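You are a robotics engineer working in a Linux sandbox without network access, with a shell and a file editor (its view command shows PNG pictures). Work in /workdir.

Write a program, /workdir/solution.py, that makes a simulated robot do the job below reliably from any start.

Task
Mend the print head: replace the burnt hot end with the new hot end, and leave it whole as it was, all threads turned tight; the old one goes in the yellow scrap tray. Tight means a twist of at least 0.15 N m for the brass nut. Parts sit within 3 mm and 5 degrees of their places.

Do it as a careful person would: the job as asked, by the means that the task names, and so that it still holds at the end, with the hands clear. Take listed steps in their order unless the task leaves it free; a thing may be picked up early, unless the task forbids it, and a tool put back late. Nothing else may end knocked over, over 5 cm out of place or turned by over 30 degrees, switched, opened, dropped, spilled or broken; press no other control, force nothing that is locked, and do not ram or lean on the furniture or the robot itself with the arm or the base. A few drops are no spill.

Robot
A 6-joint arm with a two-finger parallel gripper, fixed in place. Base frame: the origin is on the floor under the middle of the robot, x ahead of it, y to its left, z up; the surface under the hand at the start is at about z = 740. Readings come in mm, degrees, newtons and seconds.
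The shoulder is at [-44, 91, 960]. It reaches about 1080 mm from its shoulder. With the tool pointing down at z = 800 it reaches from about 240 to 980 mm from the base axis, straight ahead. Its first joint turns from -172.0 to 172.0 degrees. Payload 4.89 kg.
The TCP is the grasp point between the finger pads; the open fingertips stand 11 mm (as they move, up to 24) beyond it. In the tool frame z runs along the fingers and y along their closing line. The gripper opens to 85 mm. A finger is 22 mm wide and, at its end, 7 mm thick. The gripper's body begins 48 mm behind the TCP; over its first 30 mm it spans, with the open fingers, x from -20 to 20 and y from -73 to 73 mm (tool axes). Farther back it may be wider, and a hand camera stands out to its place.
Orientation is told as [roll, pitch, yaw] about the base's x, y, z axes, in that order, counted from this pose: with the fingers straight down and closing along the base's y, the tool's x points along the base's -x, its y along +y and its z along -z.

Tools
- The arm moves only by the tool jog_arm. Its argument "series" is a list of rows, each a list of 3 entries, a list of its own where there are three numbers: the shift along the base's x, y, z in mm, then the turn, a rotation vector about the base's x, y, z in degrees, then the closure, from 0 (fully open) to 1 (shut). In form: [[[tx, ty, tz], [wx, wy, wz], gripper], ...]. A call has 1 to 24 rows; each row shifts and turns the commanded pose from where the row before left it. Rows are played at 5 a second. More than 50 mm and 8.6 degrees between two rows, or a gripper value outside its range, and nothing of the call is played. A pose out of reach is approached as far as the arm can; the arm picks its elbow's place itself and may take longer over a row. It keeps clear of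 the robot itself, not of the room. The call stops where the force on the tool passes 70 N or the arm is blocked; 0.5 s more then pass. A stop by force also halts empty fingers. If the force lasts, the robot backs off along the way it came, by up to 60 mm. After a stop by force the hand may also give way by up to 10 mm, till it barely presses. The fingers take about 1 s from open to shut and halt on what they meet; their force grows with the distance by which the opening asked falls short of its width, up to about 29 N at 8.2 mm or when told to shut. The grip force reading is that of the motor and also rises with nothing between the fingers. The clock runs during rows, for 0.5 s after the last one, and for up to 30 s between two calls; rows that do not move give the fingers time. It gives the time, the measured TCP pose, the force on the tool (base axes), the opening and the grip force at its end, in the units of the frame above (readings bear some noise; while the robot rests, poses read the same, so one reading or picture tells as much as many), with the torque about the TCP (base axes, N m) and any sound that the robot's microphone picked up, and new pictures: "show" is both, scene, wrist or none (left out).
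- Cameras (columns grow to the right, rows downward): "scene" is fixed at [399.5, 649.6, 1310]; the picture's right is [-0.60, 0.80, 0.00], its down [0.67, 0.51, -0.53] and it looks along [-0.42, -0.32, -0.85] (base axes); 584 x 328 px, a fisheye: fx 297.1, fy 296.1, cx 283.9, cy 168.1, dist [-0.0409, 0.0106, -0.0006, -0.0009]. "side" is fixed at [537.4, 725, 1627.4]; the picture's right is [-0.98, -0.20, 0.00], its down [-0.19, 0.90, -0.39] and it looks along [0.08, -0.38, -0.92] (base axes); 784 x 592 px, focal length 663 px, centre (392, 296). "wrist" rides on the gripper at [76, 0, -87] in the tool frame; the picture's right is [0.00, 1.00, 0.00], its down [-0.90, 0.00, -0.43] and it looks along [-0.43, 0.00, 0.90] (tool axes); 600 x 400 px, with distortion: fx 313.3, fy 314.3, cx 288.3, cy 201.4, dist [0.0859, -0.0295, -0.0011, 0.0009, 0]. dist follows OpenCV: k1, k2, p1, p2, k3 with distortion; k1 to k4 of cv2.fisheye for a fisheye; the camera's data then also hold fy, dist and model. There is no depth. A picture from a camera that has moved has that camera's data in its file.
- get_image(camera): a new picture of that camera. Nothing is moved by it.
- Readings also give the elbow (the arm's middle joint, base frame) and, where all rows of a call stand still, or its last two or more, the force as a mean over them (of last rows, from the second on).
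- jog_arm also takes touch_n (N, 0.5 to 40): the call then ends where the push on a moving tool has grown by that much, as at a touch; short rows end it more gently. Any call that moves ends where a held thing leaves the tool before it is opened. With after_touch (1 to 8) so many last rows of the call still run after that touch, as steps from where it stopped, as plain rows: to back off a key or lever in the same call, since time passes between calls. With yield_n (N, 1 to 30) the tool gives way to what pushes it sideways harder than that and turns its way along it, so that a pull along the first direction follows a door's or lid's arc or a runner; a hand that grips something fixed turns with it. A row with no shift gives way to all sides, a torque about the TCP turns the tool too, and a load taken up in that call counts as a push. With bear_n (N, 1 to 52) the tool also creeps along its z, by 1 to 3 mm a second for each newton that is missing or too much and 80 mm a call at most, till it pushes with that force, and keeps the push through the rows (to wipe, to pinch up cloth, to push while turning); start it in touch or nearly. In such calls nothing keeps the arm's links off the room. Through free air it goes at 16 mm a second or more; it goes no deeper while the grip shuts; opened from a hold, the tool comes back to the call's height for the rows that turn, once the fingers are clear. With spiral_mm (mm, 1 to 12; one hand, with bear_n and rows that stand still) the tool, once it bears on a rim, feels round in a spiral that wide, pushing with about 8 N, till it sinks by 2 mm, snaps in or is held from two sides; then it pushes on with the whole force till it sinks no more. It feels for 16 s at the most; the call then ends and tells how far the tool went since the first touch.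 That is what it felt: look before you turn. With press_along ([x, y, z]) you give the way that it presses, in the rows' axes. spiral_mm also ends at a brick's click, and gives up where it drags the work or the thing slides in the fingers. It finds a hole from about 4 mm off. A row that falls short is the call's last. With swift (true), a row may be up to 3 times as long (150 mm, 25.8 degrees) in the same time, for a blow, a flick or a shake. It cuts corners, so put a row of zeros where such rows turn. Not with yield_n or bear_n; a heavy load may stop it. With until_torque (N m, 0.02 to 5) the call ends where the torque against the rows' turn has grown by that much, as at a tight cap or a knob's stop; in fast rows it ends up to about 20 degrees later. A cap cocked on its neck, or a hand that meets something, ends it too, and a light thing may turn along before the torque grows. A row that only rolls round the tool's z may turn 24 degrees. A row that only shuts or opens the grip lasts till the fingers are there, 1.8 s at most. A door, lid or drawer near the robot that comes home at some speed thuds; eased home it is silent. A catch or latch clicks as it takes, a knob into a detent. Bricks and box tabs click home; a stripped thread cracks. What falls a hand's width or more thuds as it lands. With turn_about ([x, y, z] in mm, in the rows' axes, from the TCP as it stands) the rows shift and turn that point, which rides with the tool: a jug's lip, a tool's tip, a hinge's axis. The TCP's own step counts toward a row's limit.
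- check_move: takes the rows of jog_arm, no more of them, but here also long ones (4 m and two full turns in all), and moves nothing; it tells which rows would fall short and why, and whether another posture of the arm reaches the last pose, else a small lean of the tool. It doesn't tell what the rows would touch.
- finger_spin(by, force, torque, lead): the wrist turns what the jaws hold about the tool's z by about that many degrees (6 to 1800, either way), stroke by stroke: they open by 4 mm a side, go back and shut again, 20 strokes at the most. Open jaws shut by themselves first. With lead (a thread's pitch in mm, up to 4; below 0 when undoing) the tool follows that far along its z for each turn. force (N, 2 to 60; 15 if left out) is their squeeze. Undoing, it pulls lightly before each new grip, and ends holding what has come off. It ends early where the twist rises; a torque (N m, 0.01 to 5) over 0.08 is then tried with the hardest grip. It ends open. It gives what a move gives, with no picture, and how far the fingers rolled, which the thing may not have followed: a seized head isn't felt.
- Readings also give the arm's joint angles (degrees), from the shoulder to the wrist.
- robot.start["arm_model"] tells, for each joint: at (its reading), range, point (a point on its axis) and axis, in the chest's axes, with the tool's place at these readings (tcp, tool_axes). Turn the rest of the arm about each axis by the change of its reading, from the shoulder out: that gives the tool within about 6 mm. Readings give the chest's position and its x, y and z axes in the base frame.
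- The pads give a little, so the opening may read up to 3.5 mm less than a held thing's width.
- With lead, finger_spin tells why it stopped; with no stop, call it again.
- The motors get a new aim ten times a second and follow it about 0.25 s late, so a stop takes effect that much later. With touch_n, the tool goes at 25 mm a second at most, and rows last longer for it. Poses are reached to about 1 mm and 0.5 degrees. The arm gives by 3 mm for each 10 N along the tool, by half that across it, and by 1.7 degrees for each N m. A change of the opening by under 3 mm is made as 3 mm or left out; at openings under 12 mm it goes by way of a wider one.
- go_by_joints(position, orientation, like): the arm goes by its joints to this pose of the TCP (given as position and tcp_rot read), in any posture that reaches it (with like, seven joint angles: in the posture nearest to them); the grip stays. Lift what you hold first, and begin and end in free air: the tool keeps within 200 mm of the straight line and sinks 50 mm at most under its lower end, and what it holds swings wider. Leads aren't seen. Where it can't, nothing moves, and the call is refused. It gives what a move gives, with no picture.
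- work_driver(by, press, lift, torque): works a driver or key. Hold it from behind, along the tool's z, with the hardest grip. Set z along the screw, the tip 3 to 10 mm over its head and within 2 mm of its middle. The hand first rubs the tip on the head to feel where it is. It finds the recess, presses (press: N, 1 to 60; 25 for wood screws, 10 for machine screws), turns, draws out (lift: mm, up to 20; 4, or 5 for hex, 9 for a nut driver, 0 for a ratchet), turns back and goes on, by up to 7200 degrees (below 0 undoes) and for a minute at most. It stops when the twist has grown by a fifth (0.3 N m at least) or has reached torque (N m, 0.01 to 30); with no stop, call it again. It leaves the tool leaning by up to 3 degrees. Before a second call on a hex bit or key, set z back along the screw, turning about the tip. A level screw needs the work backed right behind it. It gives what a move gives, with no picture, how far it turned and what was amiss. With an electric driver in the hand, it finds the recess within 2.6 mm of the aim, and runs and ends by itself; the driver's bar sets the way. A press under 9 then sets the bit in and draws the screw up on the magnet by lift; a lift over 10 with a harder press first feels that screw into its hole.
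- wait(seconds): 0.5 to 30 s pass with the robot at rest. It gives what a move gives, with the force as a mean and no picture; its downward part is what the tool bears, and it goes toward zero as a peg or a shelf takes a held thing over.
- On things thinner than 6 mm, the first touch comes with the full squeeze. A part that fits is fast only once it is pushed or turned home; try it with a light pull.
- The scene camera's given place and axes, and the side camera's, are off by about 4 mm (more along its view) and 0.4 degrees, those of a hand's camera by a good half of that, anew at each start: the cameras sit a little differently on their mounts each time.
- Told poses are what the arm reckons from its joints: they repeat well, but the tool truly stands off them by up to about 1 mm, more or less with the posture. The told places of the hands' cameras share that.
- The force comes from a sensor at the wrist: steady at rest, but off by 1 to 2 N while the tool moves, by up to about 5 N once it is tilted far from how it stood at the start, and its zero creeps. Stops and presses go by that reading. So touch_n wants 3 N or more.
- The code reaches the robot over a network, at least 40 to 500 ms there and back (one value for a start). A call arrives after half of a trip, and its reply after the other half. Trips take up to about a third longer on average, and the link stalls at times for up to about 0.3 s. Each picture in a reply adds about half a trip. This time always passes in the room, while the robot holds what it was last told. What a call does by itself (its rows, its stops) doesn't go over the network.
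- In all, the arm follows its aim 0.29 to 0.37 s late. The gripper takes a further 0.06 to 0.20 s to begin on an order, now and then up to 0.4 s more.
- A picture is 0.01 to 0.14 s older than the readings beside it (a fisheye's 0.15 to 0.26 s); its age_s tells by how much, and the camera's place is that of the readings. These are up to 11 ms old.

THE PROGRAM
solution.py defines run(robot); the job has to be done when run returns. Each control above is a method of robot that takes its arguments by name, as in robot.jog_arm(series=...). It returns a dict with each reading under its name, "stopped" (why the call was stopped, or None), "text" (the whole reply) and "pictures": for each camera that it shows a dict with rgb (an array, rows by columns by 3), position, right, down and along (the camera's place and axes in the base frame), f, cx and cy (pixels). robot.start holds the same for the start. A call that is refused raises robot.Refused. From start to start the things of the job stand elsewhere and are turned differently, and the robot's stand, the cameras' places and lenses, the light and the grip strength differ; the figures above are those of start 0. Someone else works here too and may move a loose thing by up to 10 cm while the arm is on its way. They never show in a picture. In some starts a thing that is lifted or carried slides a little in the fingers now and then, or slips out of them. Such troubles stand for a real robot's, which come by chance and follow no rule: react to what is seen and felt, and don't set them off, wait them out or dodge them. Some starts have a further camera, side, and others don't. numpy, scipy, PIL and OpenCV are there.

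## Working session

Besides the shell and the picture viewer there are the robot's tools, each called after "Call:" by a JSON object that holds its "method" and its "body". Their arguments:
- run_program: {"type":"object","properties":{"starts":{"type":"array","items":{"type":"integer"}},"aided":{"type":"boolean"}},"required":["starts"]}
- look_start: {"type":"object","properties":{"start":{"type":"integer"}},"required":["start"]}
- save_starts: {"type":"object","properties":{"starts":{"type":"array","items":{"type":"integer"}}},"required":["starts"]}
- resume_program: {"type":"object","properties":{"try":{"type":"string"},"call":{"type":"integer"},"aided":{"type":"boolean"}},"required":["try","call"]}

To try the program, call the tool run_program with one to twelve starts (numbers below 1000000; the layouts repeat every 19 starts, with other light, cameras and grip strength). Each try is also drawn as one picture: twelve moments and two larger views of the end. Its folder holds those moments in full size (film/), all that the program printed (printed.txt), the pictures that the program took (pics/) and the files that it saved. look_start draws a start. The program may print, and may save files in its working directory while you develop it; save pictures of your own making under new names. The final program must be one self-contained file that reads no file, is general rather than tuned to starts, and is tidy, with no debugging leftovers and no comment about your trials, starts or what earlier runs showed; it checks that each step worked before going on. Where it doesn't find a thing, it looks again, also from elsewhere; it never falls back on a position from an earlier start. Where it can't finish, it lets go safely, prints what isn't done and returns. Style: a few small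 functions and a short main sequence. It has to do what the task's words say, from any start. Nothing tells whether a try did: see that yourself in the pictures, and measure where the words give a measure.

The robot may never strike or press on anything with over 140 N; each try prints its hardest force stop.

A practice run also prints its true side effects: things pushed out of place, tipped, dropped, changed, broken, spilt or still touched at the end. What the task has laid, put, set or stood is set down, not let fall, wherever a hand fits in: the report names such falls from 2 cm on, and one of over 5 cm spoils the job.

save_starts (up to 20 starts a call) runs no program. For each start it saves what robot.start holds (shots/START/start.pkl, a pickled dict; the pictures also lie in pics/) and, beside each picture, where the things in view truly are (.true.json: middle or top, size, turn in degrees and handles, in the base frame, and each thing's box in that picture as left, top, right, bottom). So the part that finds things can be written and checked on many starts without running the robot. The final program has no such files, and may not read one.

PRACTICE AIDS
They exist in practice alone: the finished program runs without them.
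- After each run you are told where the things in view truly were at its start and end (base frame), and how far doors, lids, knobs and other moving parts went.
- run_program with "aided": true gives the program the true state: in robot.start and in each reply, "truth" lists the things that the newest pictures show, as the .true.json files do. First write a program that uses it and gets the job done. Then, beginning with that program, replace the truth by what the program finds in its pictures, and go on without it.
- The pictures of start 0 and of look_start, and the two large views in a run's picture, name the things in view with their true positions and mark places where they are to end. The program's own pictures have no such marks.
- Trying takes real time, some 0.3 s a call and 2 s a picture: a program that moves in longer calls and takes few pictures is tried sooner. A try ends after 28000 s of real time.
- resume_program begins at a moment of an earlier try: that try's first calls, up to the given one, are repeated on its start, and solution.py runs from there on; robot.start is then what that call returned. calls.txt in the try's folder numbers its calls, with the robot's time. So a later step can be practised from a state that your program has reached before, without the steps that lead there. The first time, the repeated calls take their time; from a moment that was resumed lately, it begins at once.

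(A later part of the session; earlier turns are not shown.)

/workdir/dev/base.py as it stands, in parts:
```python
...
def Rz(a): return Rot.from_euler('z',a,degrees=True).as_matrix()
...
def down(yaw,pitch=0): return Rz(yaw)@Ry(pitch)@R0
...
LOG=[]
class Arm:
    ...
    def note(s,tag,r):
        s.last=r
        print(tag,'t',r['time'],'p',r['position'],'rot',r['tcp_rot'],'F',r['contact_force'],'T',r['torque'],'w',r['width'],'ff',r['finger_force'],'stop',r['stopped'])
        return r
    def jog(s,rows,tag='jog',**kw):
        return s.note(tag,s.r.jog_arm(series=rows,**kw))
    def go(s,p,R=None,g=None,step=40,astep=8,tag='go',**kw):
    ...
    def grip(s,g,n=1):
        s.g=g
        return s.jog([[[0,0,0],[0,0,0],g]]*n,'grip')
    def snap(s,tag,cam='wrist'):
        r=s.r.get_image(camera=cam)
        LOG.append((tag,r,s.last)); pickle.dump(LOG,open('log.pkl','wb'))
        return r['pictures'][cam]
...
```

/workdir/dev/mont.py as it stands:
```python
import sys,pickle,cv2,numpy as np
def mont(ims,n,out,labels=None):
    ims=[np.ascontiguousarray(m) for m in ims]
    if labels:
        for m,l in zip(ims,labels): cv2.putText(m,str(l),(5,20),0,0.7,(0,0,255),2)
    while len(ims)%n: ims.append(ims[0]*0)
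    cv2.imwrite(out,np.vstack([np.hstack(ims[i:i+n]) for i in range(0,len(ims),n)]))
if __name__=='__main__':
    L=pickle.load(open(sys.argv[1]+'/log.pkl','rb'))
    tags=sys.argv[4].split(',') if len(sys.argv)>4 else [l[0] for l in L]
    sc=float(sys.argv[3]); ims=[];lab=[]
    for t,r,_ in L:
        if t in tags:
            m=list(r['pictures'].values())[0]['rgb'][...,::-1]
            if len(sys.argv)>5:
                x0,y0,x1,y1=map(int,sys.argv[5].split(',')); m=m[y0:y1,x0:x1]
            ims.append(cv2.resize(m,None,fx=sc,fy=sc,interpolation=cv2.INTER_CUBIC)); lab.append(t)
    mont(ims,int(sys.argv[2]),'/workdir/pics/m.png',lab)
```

View /workdir/pics/m2.png

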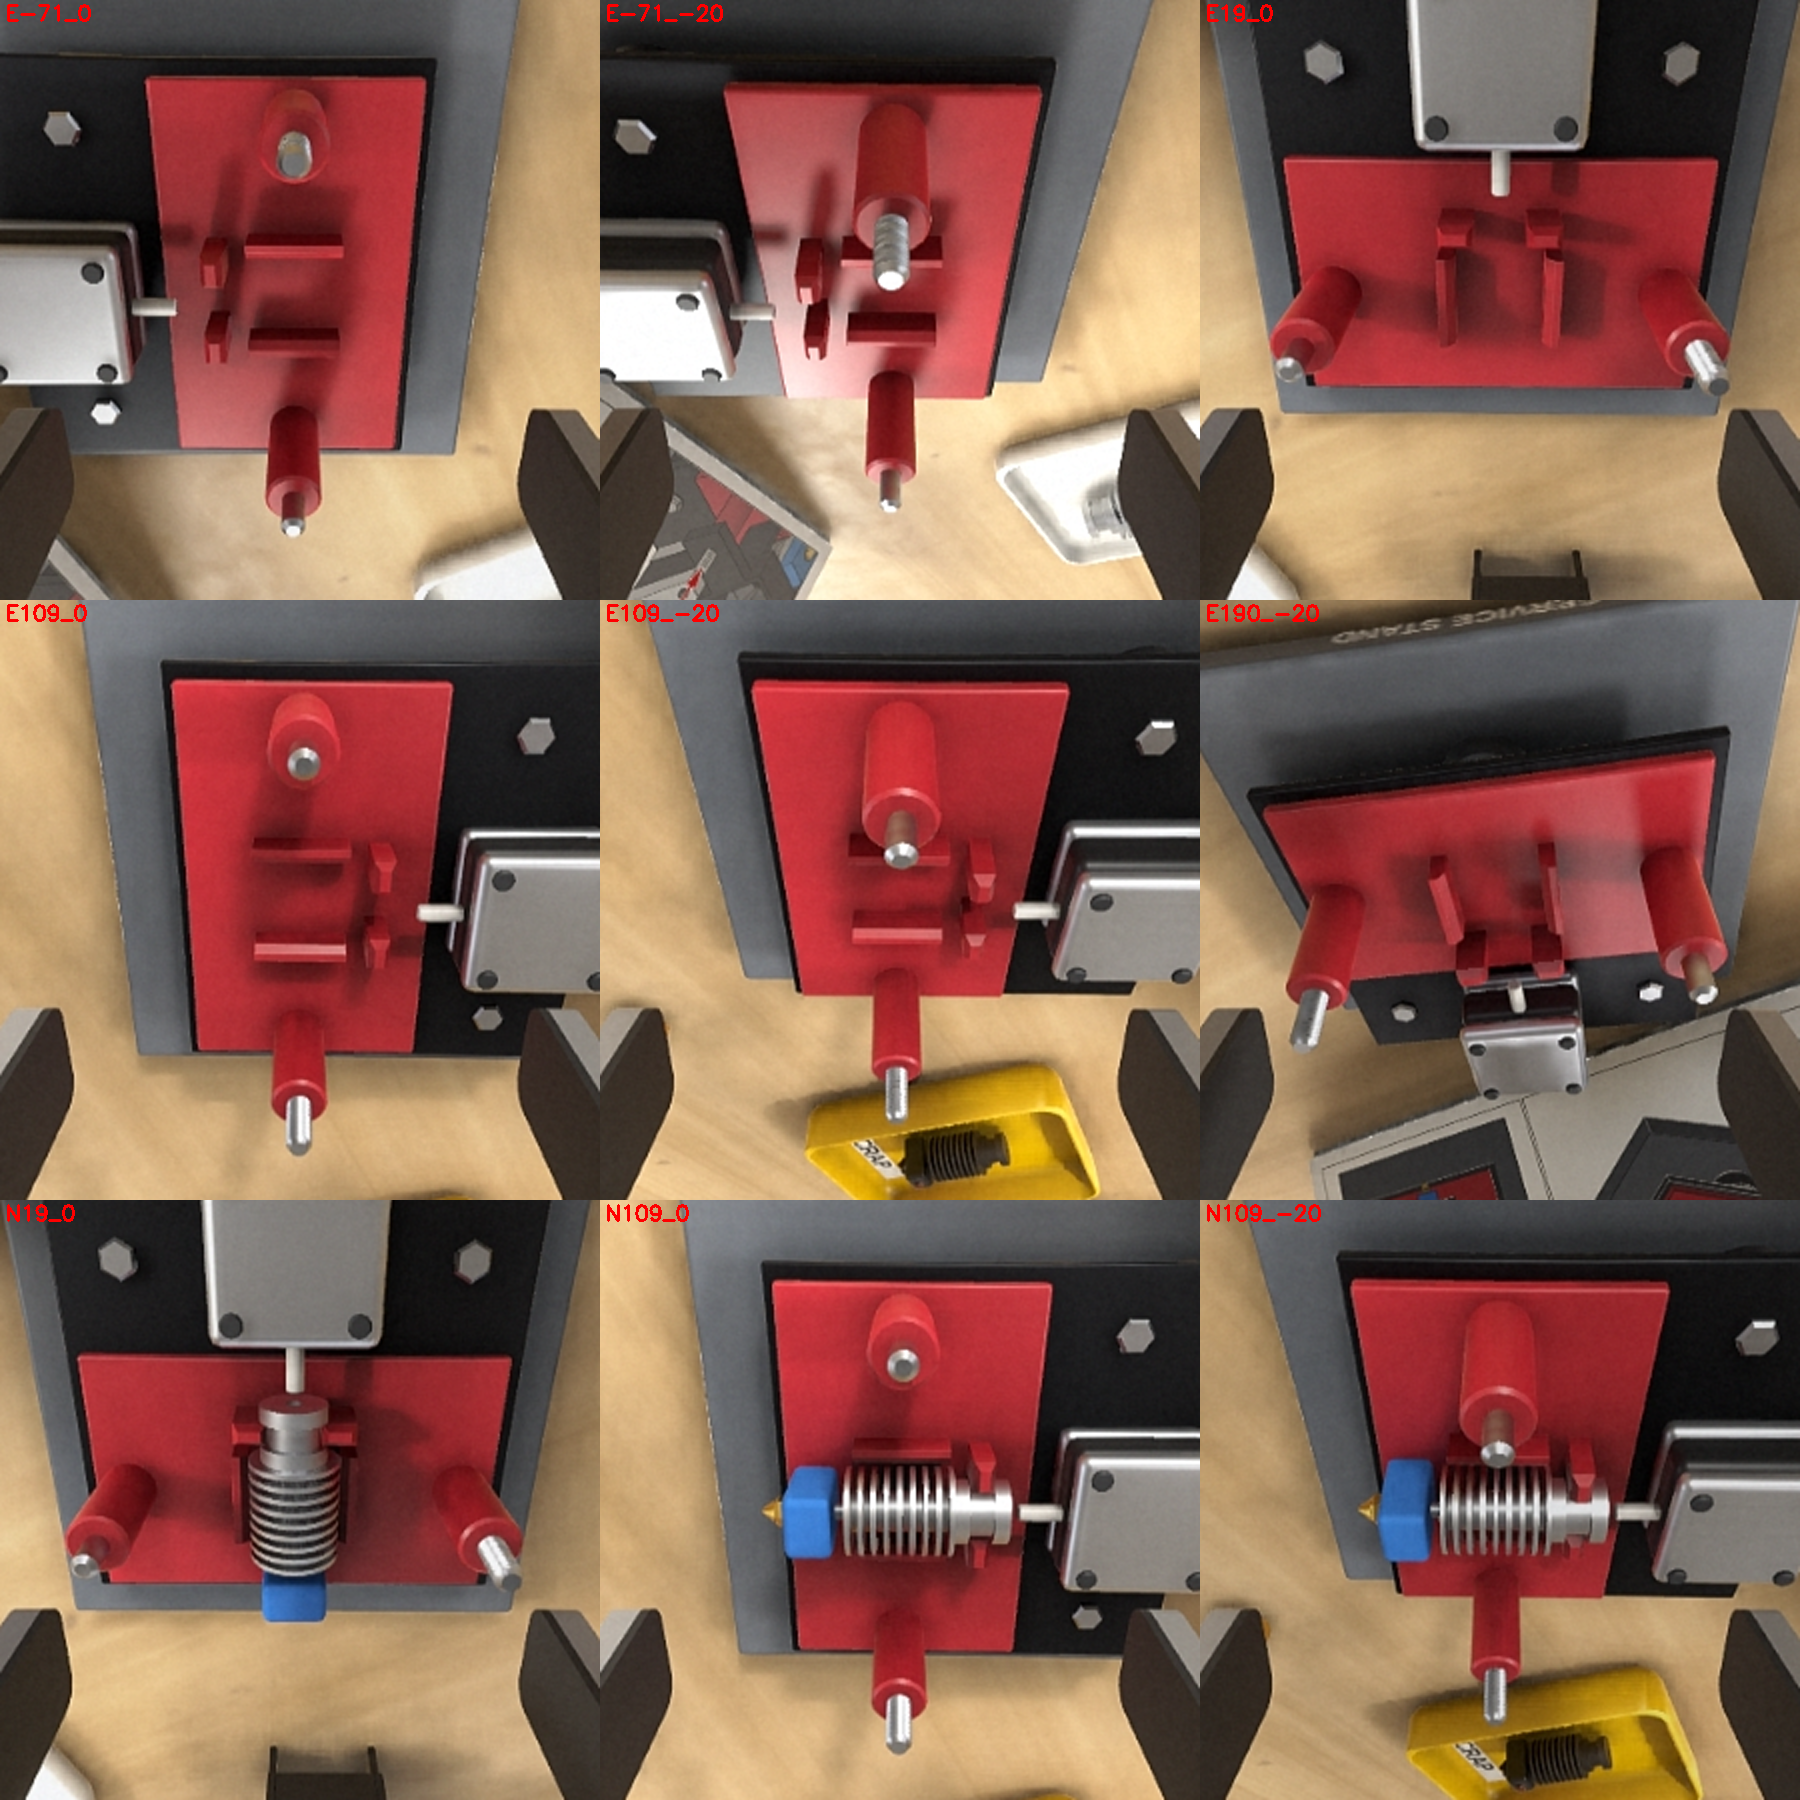

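View /workdir/pics/m.png

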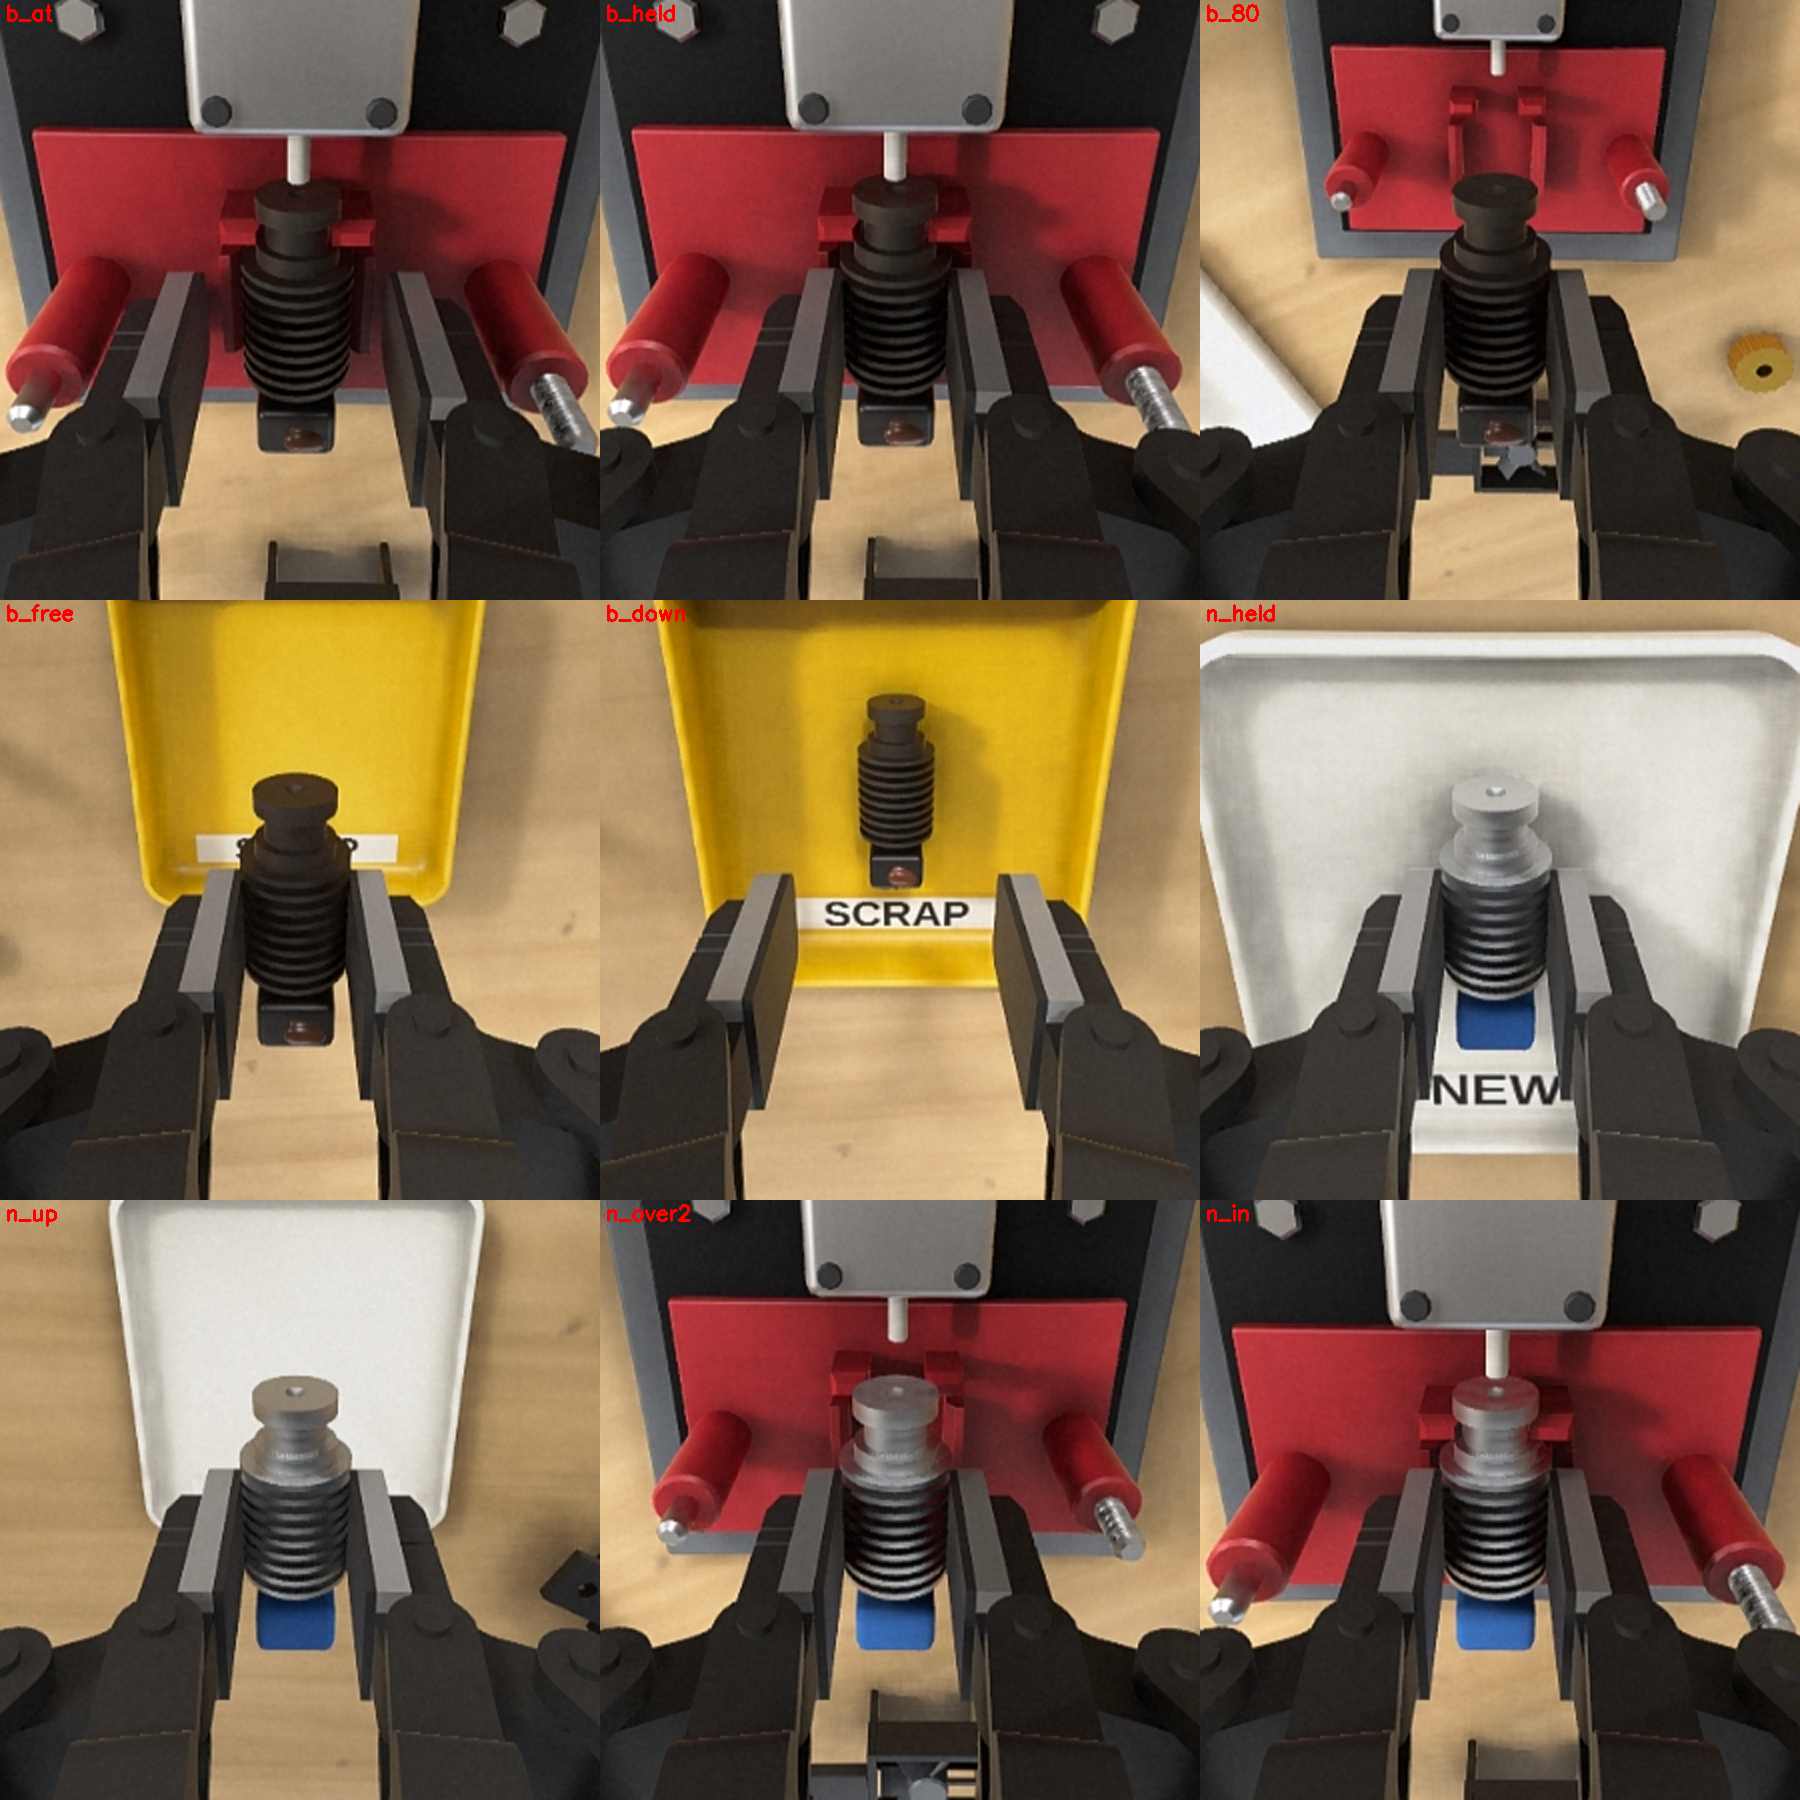

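```bash
cd /workdir; tail -1 runs/005_start0/calls.txt;  cat dev/base.py > solution.py; cat >> solution.py <<'EOF'
def tr(*names):
    for t in LOG[-1][1]['truth']:
        if any(n in t['name'] for n in names): print('     TRUE',{k:v for k,v in t.items() if k in('name','centre','yaw','tilt','foot_top_z')})
def W(w): return 1-w/85
def run(robot):
    a=Arm(robot); a.g=0
    a.go([650,360,890],down(109),g=W(60))
    a.go([705,390.7,840],down(109)); a.snap('s_above')
    a.go([705,390.7,786.8],down(109)); a.grip(1); a.snap('s_held')
    a.go([705,390.7,880],down(109))
    a.go([575,334.5,880],down(109)); a.snap('s_over'); tr('shroud')
    a.go([575,334.5,845],down(109)); a.snap('s_over2'); tr('shroud')
    a.jog([[[0,0,-1.5],[0,0,0],1]]*18,'touch',touch_n=5); a.snap('s_in'); tr('shroud')
    a.grip(W(54)); a.go(a.p+[0,0,60]); a.snap('s_down'); tr('shroud')
    a.go([640,479,890],down(60),g=W(45))
    a.go([640,479,810],down(60)); a.snap('nut_above')
    a.go([640,479,766],down(60)); a.grip(1); a.snap('nut_held')
    a.go([640,479,880]); a.go([561,375,880],down(109)); a.snap('nut_over'); tr('nut')
    a.go([561,375,852],down(109)); a.snap('nut_over2'); tr('nut')
    a.jog([[[0,0,-1],[0,0,0],1]]*14,'touch',touch_n=4); a.snap('nut_on'); tr('nut')
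    for i in range(6):
        r=robot.finger_spin(by=720,force=20,lead=1,torque=0.25)
        a.note('spin',r); print([ (k,v) for k,v in r.items() if k in('fingers rolled','strokes')], r['text'].split('chest axes')[1][50:])
        p=a.snap(f'spin{i}'); tr('nut')
        if r['stopped']: break
    a.g=W(40); a.go(a.p+[0,0,80]); a.snap('end')
EOF
```

```text
194 425.7 s get_image
```

Call:
{"method": "resume_program", "body": {"try": "005_start0", "call": 194, "aided": true}}

```text
start 0: the program ran to its end; ended at 633 s after 39 calls; force stops 0; side effects: none; picture: runs/006_start0/film.png
truly, at the start (base frame, mm): spare print head middle [563.0, 331.0, 780.0], turned 109.0 degrees; new hot end middle [740.0, 220.0, 755.0], turned 137.0 degrees; fan shroud middle [575.0, 334.0, 795.0], turned 109.0 degrees; brass nut middle [561.0, 375.0, 819.0], turned 109.0 degrees; burnt hot end middle [578.0, 336.0, 787.0], turned 109.0 degrees; yellow scrap tray top [472.0, 534.0, 744.0], turned 130.0 degrees; yellow scrap tray middle [472.0, 534.0, 752.0], turned 130.0 degrees; yellow t-shirt middle [266.0, 693.0, 771.0], its own corners (two of the hem, then the upper outer ends) [[223.0, 689.0, 742.0], [272.0, 723.0, 741.0], [305.0, 777.0, 741.0], [259.0, 634.0, 741.0]], the middle of its top edge [317.0, 722.0, 762.0], 20% lying open; leaflet middle [398.0, 182.0, 873.0], turned 136.0 degrees
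truly, at the end (base frame, mm): spare print head middle [563.0, 331.0, 780.0], turned 108.0 degrees; new hot end middle [579.0, 336.0, 787.0], turned 109.0 degrees; fan shroud middle [728.0, 380.0, 756.0], turned 114.0 degrees; brass nut middle [561.0, 375.0, 819.0], turned -94.0 degrees; burnt hot end middle [475.0, 536.0, 755.0], turned 130.0 degrees; yellow scrap tray top [472.0, 534.0, 744.0], turned 130.0 degrees; yellow scrap tray middle [472.0, 534.0, 752.0], turned 130.0 degrees; leaflet middle [400.0, 183.0, 873.0], turned 136.0 degrees; spares tray middle [746.0, 226.0, 746.0], turned 137.0 degrees
op None
     TRUE {'name': 'brass nut', 'centre': [562.0, 375.0, 861.0], 'yaw': 154.0, 'tilt': 0, 'foot_top_z': [854.0, 868.0]}
go t 454.2 p [561.5, 375.0, 851.8] rot [0.0, 0.3, 108.9] F [0.1, 0.1, -0.1] T [-0.04, 0.03, 0.02] w 25.0 ff 28.4 stop None
     TRUE {'name': 'brass nut', 'centre': [562.0, 375.0, 833.0], 'yaw': 154.0, 'tilt': 1, 'foot_top_z': [826.0, 840.0]}
touch t 456.8 p [561.1, 375.1, 843.9] rot [0.1, 0.2, 108.9] F [0.3, 0.4, -1.8] T [0.02, 0.11, 0.03] w 25.0 ff 28.7 stop stopped in row 10: the force on the tool changed by as much as was asked; the commanded pose now lies on the row's line, as far along as the tool got
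     TRUE {'name': 'brass nut', 'centre': [561.0, 375.0, 825.0], 'yaw': 154.0, 'tilt': 0, 'foot_top_z': [818.0, 832.0]}
spin t 500.4 p [561.0, 374.9, 845.6] rot [0.3, -0.4, -70.4] F [-0.1, 0.3, -0.2] T [-0.06, -0.02, 0.01] w 37.8 ff 0.1 stop None
[('fingers rolled', 720.0), ('strokes', 5)] 0]]
hardest press of base, trunk or arm so far: 57 N
fingers rolled: 720.0
strokes: 5
     TRUE {'name': 'brass nut', 'centre': [561.0, 375.0, 824.0], 'yaw': 146.0, 'tilt': 0, 'foot_top_z': [817.0, 831.0]}
spin t 553.3 p [561.0, 374.8, 842.9] rot [-0.5, -0.6, -70.3] F [-0.4, 0.3, 0.2] T [-0.06, -0.05, 0.01] w 37.8 ff 0.0 stop None
[('fingers rolled', 720.0), ('strokes', 5)] 0]]
hardest press of base, trunk or arm so far: 57 N
fingers rolled: 720.0
strokes: 5
     TRUE {'name': 'brass nut', 'centre': [561.0, 375.0, 822.0], 'yaw': 144.0, 'tilt': 0, 'foot_top_z': [815.0, 829.0]}
spin t 605.9 p [561.0, 375.8, 841.1] rot [-1.2, -1.1, -70.3] F [0.3, 0.2, 0.0] T [-0.03, 0.05, 0.01] w 37.1 ff 0.2 stop None
[('fingers rolled', 720.0), ('strokes', 5)] 0]]
hardest press of base, trunk or arm so far: 57 N
fingers rolled: 720.0
strokes: 5
     TRUE {'name': 'brass nut', 'centre': [561.0, 375.0, 820.0], 'yaw': 132.0, 'tilt': 0, 'foot_top_z': [813.0, 827.0]}
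spin t 632.1 p [561.3, 375.2, 840.6] rot [-1.0, -1.1, -72.6] F [-0.1, -0.1, 0.2] T [-0.01, -0.01, 0.02] w 35.5 ff 0.0 stop the twist at the wrist rose to the torque asked for
[('fingers rolled', 188.0), ('strokes', 3)] 0]]
hardest press of base, trunk or arm so far: 57 N
fingers rolled: 188.0
strokes: 3
stopped: the twist at the wrist rose to the torque asked for
     TRUE {'name': 'brass nut', 'centre': [561.0, 375.0, 819.0], 'yaw': -94.0, 'tilt': 0, 'foot_top_z': [812.0, 826.0]}
go t 633.3 p [561.4, 375.1, 920.5] rot [-0.9, -1.1, -72.6] F [0.1, 0.3, -0.6] T [-0.06, 0.01, 0.01] w 40.3 ff 0.1 stop None
```

```bash
cd /workdir; head -24 runs/006_start0/printed.txt | cut -c1-200; python3 dev/mont.py runs/006_start0 3 1 s_above,s_held,s_over,nut_above,nut_held,nut_over,nut_over2,nut_on,end; python3 -c "
import pickle
for f in ('005','006'):
  for t,r,l in pickle.load(open(f'runs/{f}_start0/log.pkl','rb')):
    print(t,l['time'],l['position'],[(x['centre'],x['yaw']) for x in r['truth'] if x['name']=='fan shroud'])
"
```

```text
go t 427.1 p [649.9, 359.7, 890.4] rot [0.2, 0.3, 109.1] F [-0.1, -0.2, 0.0] T [-0.01, -0.03, 0.03] w 60.5 ff 0.0 stop None
go t 428.4 p [705.7, 391.0, 839.8] rot [0.1, -0.3, 109.0] F [-0.5, 0.0, -0.2] T [-0.03, -0.08, 0.02] w 60.5 ff 0.0 stop None
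go t 429.7 p [706.3, 390.0, 790.6] rot [-0.7, 0.2, 109.0] F [0.0, 0.0, 7.2] T [0.11, -0.29, 0.03] w 61.1 ff 1.8 stop None
grip t 431.4 p [705.1, 390.3, 798.7] rot [-1.1, 0.0, 108.9] F [-6.9, -2.6, 23.8] T [0.1, -0.16, 0.0] w 10.9 ff 28.7 stop None
go t 433.2 p [705.1, 390.3, 857.6] rot [-0.3, 0.1, 108.9] F [0.0, 0.6, 0.2] T [-0.11, 0.0, -0.01] w 0.0 ff 22.5 stop stopped in row 3: the held thing left the tool; the commanded pose is now the measu
go t 434.8 p [574.7, 334.8, 879.7] rot [-0.4, 0.1, 108.9] F [0.2, 0.1, -0.2] T [-0.02, 0.05, 0.01] w 0.0 ff 22.8 stop None
     TRUE {'name': 'fan shroud', 'centre': [728.0, 380.0, 756.0], 'yaw': 114.0, 'tilt': 0, 'foot_top_z': [740.0, 773.0]}
go t 435.8 p [575.7, 333.9, 845.3] rot [0.4, -0.2, 108.9] F [0.2, 0.0, -0.2] T [-0.01, 0.02, 0.02] w 0.0 ff 23.3 stop None
     TRUE {'name': 'fan shroud', 'centre': [728.0, 380.0, 756.0], 'yaw': 114.0, 'tilt': 0, 'foot_top_z': [740.0, 773.0]}
touch t 440.3 p [575.8, 334.1, 821.4] rot [0.3, -0.2, 108.9] F [0.0, 0.3, 0.6] T [-0.06, -0.03, 0.02] w 0.0 ff 23.0 stop stopped in row 18: the force on the tool changed by as much as was asked; the c
     TRUE {'name': 'fan shroud', 'centre': [728.0, 380.0, 756.0], 'yaw': 114.0, 'tilt': 0, 'foot_top_z': [740.0, 773.0]}
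grip t 442.1 p [575.4, 333.8, 821.6] rot [0.3, -0.2, 108.9] F [-0.1, 0.1, 0.0] T [-0.03, -0.01, 0.03] w 54.4 ff 0.1 stop None
go t 443.3 p [575.1, 333.7, 881.1] rot [0.3, -0.2, 108.9] F [0.3, 0.0, -0.7] T [0.0, 0.02, 0.01] w 54.4 ff 0.0 stop None
     TRUE {'name': 'fan shroud', 'centre': [728.0, 380.0, 756.0], 'yaw': 114.0, 'tilt': 0, 'foot_top_z': [740.0, 773.0]}
go t 445.5 p [640.2, 479.5, 890.9] rot [0.2, 0.3, 60.2] F [-0.5, 0.1, 0.1] T [-0.03, -0.08, 0.05] w 45.4 ff 0.1 stop None
go t 446.8 p [640.1, 479.5, 809.7] rot [0.0, -0.2, 60.2] F [-0.4, -0.1, 0.1] T [-0.01, -0.08, 0.04] w 45.4 ff 0.0 stop None
go t 448.1 p [639.8, 479.0, 766.0] rot [0.0, -0.2, 59.7] F [-0.1, 0.1, 0.2] T [-0.03, -0.03, 0.02] w 45.4 ff 0.0 stop None
grip t 449.6 p [639.8, 479.1, 766.0] rot [0.0, -0.2, 59.7] F [-0.2, 0.1, 0.1] T [-0.06, -0.03, 0.02] w 25.0 ff 28.7 stop None
go t 451.1 p [639.7, 478.8, 879.7] rot [0.0, -0.2, 59.7] F [-0.1, -0.2, -0.6] T [0.02, -0.01, 0.0] w 25.0 ff 28.5 stop None
go t 453.2 p [561.6, 375.1, 879.9] rot [-0.1, 0.2, 109.0] F [0.2, 0.1, -0.8] T [-0.04, 0.06, 0.03] w 25.0 ff 28.8 stop None
     TRUE {'name': 'brass nut', 'centre': [562.0, 375.0, 861.0], 'yaw': 154.0, 'tilt': 0, 'foot_top_z': [854.0, 868.0]}
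go t 454.2 p [561.5, 375.0, 851.8] rot [0.0, 0.3, 108.9] F [0.1, 0.1, -0.1] T [-0.04, 0.03, 0.02] w 25.0 ff 28.4 stop None
     TRUE {'name': 'brass nut', 'centre': [562.0, 375.0, 833.0], 'yaw': 154.0, 'tilt': 1, 'foot_top_z': [826.0, 840.0]}
touch t 456.8 p [561.1, 375.1, 843.9] rot [0.1, 0.2, 108.9] F [0.3, 0.4, -1.8] T [0.02, 0.11, 0.03] w 25.0 ff 28.7 stop stopped in row 10: the force on the tool changed by as much as was asked; the co
b_above 360.0 [575.5, 334.3, 840.0] [([705.0, 391.0, 756.0], 109.0)]
b_at 364.6 [575.0, 334.3, 808.0] [([705.0, 391.0, 756.0], 109.0)]
b_held 366.1 [574.8, 334.7, 809.4] [([705.0, 391.0, 756.0], 109.0)]
b_10 367.9 [574.8, 334.6, 818.2] [([705.0, 391.0, 756.0], 109.0)]
b_80 370.1 [574.8, 334.7, 888.5] [([705.0, 391.0, 756.0], 109.0)]
b_free 372.2 [472.2, 534.3, 880.1] [([705.0, 391.0, 756.0], 109.0)]
b_down 378.0 [471.5, 533.7, 837.2] [([705.0, 391.0, 756.0], 109.0)]
E-71_0 383.0 [577.2, 327.4, 842.7] [([705.0, 391.0, 756.0], 109.0)]
E-71_-20 384.4 [571.3, 347.4, 841.1] [([705.0, 391.0, 756.0], 109.0)]
E19_0 387.7 [581.4, 336.0, 841.9] [([705.0, 391.0, 756.0], 109.0)]
E109_0 390.9 [573.2, 341.0, 841.8] [([705.0, 391.0, 756.0], 109.0)]
E109_-20 392.3 [579.4, 322.5, 841.6] [([705.0, 391.0, 756.0], 109.0)]
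E150_-20 394.4 [585.8, 326.8, 841.7] [([705.0, 391.0, 756.0], 109.0)]
E190_-20 396.4 [587.7, 337.3, 841.0] [([705.0, 391.0, 756.0], 109.0)]
E190_0 397.8 [568.3, 333.2, 842.7] [([705.0, 391.0, 756.0], 109.0)]
n_above 404.0 [737.6, 217.1, 840.8] [([705.0, 391.0, 756.0], 109.0)]
n_at 405.2 [737.6, 217.1, 776.5] [([705.0, 391.0, 756.0], 109.0)]
n_held 406.9 [737.7, 217.1, 776.4] [([705.0, 391.0, 756.0], 109.0)]
n_up 408.3 [737.5, 217.2, 866.6] [([705.0, 391.0, 756.0], 109.0)]
n_over 410.4 [574.8, 335.1, 860.0] [([705.0, 391.0, 756.0], 109.0)]
n_over2 411.4 [575.4, 334.6, 830.1] [([705.0, 391.0, 756.0], 109.0)]
n_in 415.5 [575.6, 334.6, 809.0] [([705.0, 391.0, 756.0], 109.0)]
n_down 418.1 [575.4, 334.6, 868.3] [([705.0, 391.0, 756.0], 109.0)]
N19_0 420.9 [581.6, 337.0, 842.9] [([705.0, 391.0, 756.0], 109.0)]
N109_0 424.1 [573.4, 340.6, 842.4] [([705.0, 391.0, 756.0], 109.0)]
N109_-20 425.7 [578.6, 322.7, 841.1] [([705.0, 391.0, 756.0], 109.0)]
s_above 428.4 [705.7, 391.0, 839.8] [([705.0, 391.0, 756.0], 109.0)]
s_held 431.4 [705.1, 390.3, 798.7] [([728.0, 380.0, 757.0], 114.0)]
s_over 434.8 [574.7, 334.8, 879.7] [([728.0, 380.0, 756.0], 114.0)]
s_over2 435.8 [575.7, 333.9, 845.3] [([728.0, 380.0, 756.0], 114.0)]
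s_in 440.3 [575.8, 334.1, 821.4] [([728.0, 380.0, 756.0], 114.0)]
s_down 443.3 [575.1, 333.7, 881.1] [([728.0, 380.0, 756.0], 114.0)]
nut_above 446.8 [640.1, 479.5, 809.7] [([728.0, 380.0, 756.0], 114.0)]
nut_held 449.6 [639.8, 479.1, 766.0] [([728.0, 380.0, 756.0], 114.0)]
nut_over 453.2 [561.6, 375.1, 879.9] [([728.0, 380.0, 756.0], 114.0)]
nut_over2 454.2 [561.5, 375.0, 851.8] [([728.0, 380.0, 756.0], 114.0)]
nut_on 456.8 [561.1, 375.1, 843.9] [([728.0, 380.0, 756.0], 114.0)]
spin0 500.4 [561.0, 374.9, 845.6] [([728.0, 380.0, 756.0], 114.0)]
spin1 553.3 [561.0, 374.8, 842.9] [([728.0, 380.0, 756.0], 114.0)]
spin2 605.9 [561.0, 375.8, 841.1] [([728.0, 380.0, 756.0], 114.0)]
spin3 632.1 [561.3, 375.2, 840.6] [([728.0, 380.0, 756.0], 114.0)]
end 633.3 [561.4, 375.1, 920.5] [([728.0, 380.0, 756.0], 114.0)]
```

View /workdir/pics/m.png

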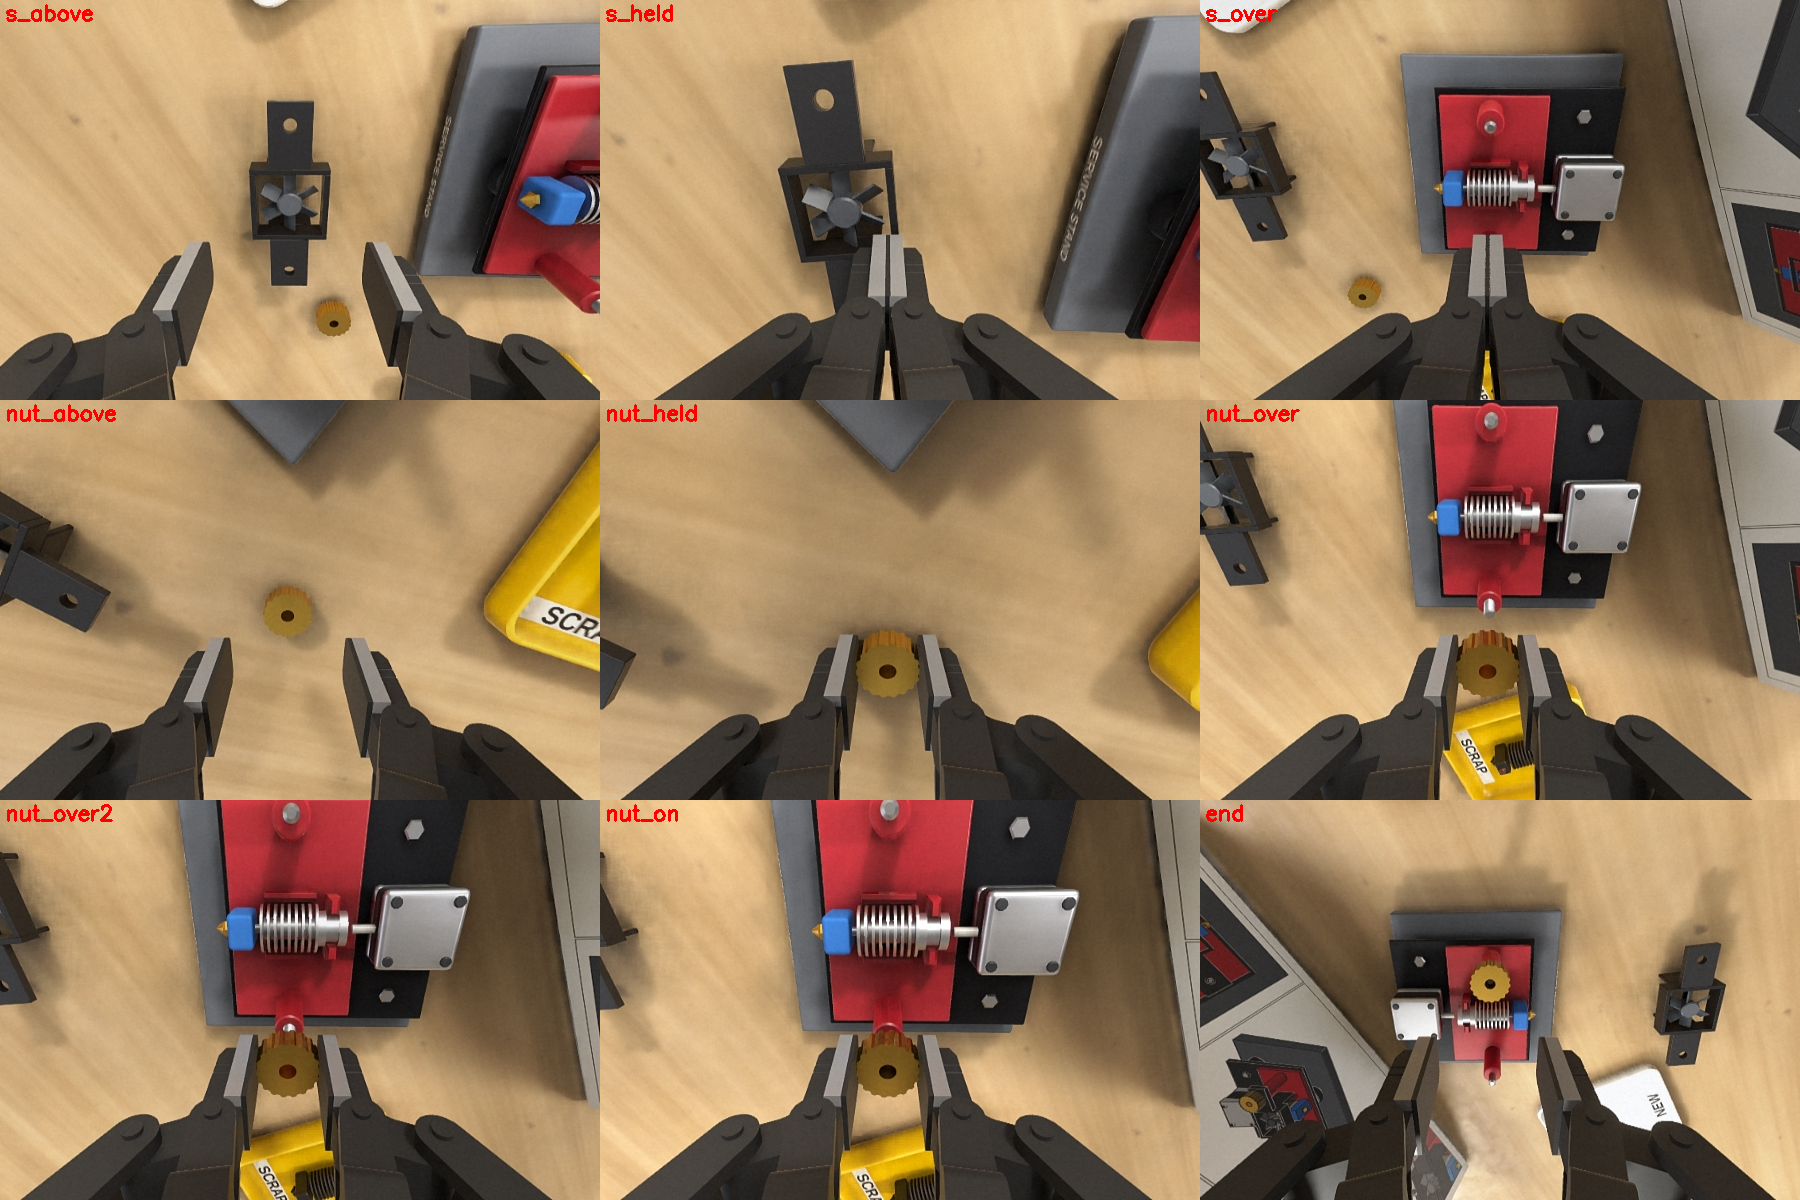

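```bash
cd /workdir; cat > dev/geo.py <<'EOF'
import pickle,cv2,numpy as np,sys
sys.path.insert(0,'/workdir/dev')
from base import *
from mont import mont
def load(*runs):
    D={}
    for r in runs:
        for t,rep,last in pickle.load(open(f'/workdir/runs/{r}/log.pkl','rb')):
            p=dict(rep['pictures']['wrist']); p['last']=last; p['truth']=rep.get('truth'); D[t]=p
    return D
def proj(p,X):
    M=np.array([p['right'],p['down'],p['along']]); c=(np.asarray(X,float).reshape(-1,3)-p['position'])@M.T
    K=np.array([[p['f'],0,p['cx']],[0,p['fy'],p['cy']],[0,0,1]])
    return cv2.projectPoints(c,np.zeros(3),np.zeros(3),K,np.array(p['dist']))[0][:,0]
def ortho(p,o,yaw,z,xr,yr,s=8):
    xs=np.arange(xr[0],xr[1],1/s); ys=np.arange(yr[0],yr[1],1/s)
    X,Y=np.meshgrid(xs,ys,indexing='ij')
    P=np.stack([X,Y,0*X+z],-1).reshape(-1,3)@Rz(yaw).T+o
    uv=proj(p,P).reshape(X.shape+(2,)).astype(np.float32)
    m=cv2.remap(p['rgb'][...,::-1],uv[...,0],uv[...,1],cv2.INTER_CUBIC)
    m=(255*(m/255.)**0.6).astype(np.uint8)
    for x in range(int(np.ceil(xr[0]/10))*10,xr[1],10):
        r=int((x-xr[0])*s); m[r,::4]=(0,255,0); cv2.putText(m,str(x),(0,r),0,0.4,(0,255,255),1)
    for y in range(int(np.ceil(yr[0]/10))*10,yr[1],10):
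        c=int((y-yr[0])*s); m[::4,c]=(0,255,0); cv2.putText(m,str(y),(c,m.shape[0]-3),0,0.4,(0,255,255),1)
    return m
EOF
python3 -c "
import sys; sys.path.insert(0,'dev')
from geo import *
D=load('002_start0','004_start0','005_start0')
o=np.array([575,334.5,740])
ims=[ortho(D[t],o,19,z,(-95,70),(-80,80),5.5) for t,z in (('B19_20',36),('top',72),('E109_0',36),('E-71_0',36))]
mont(ims,2,'pics/m.png')
"
```

```text
(no output)
```

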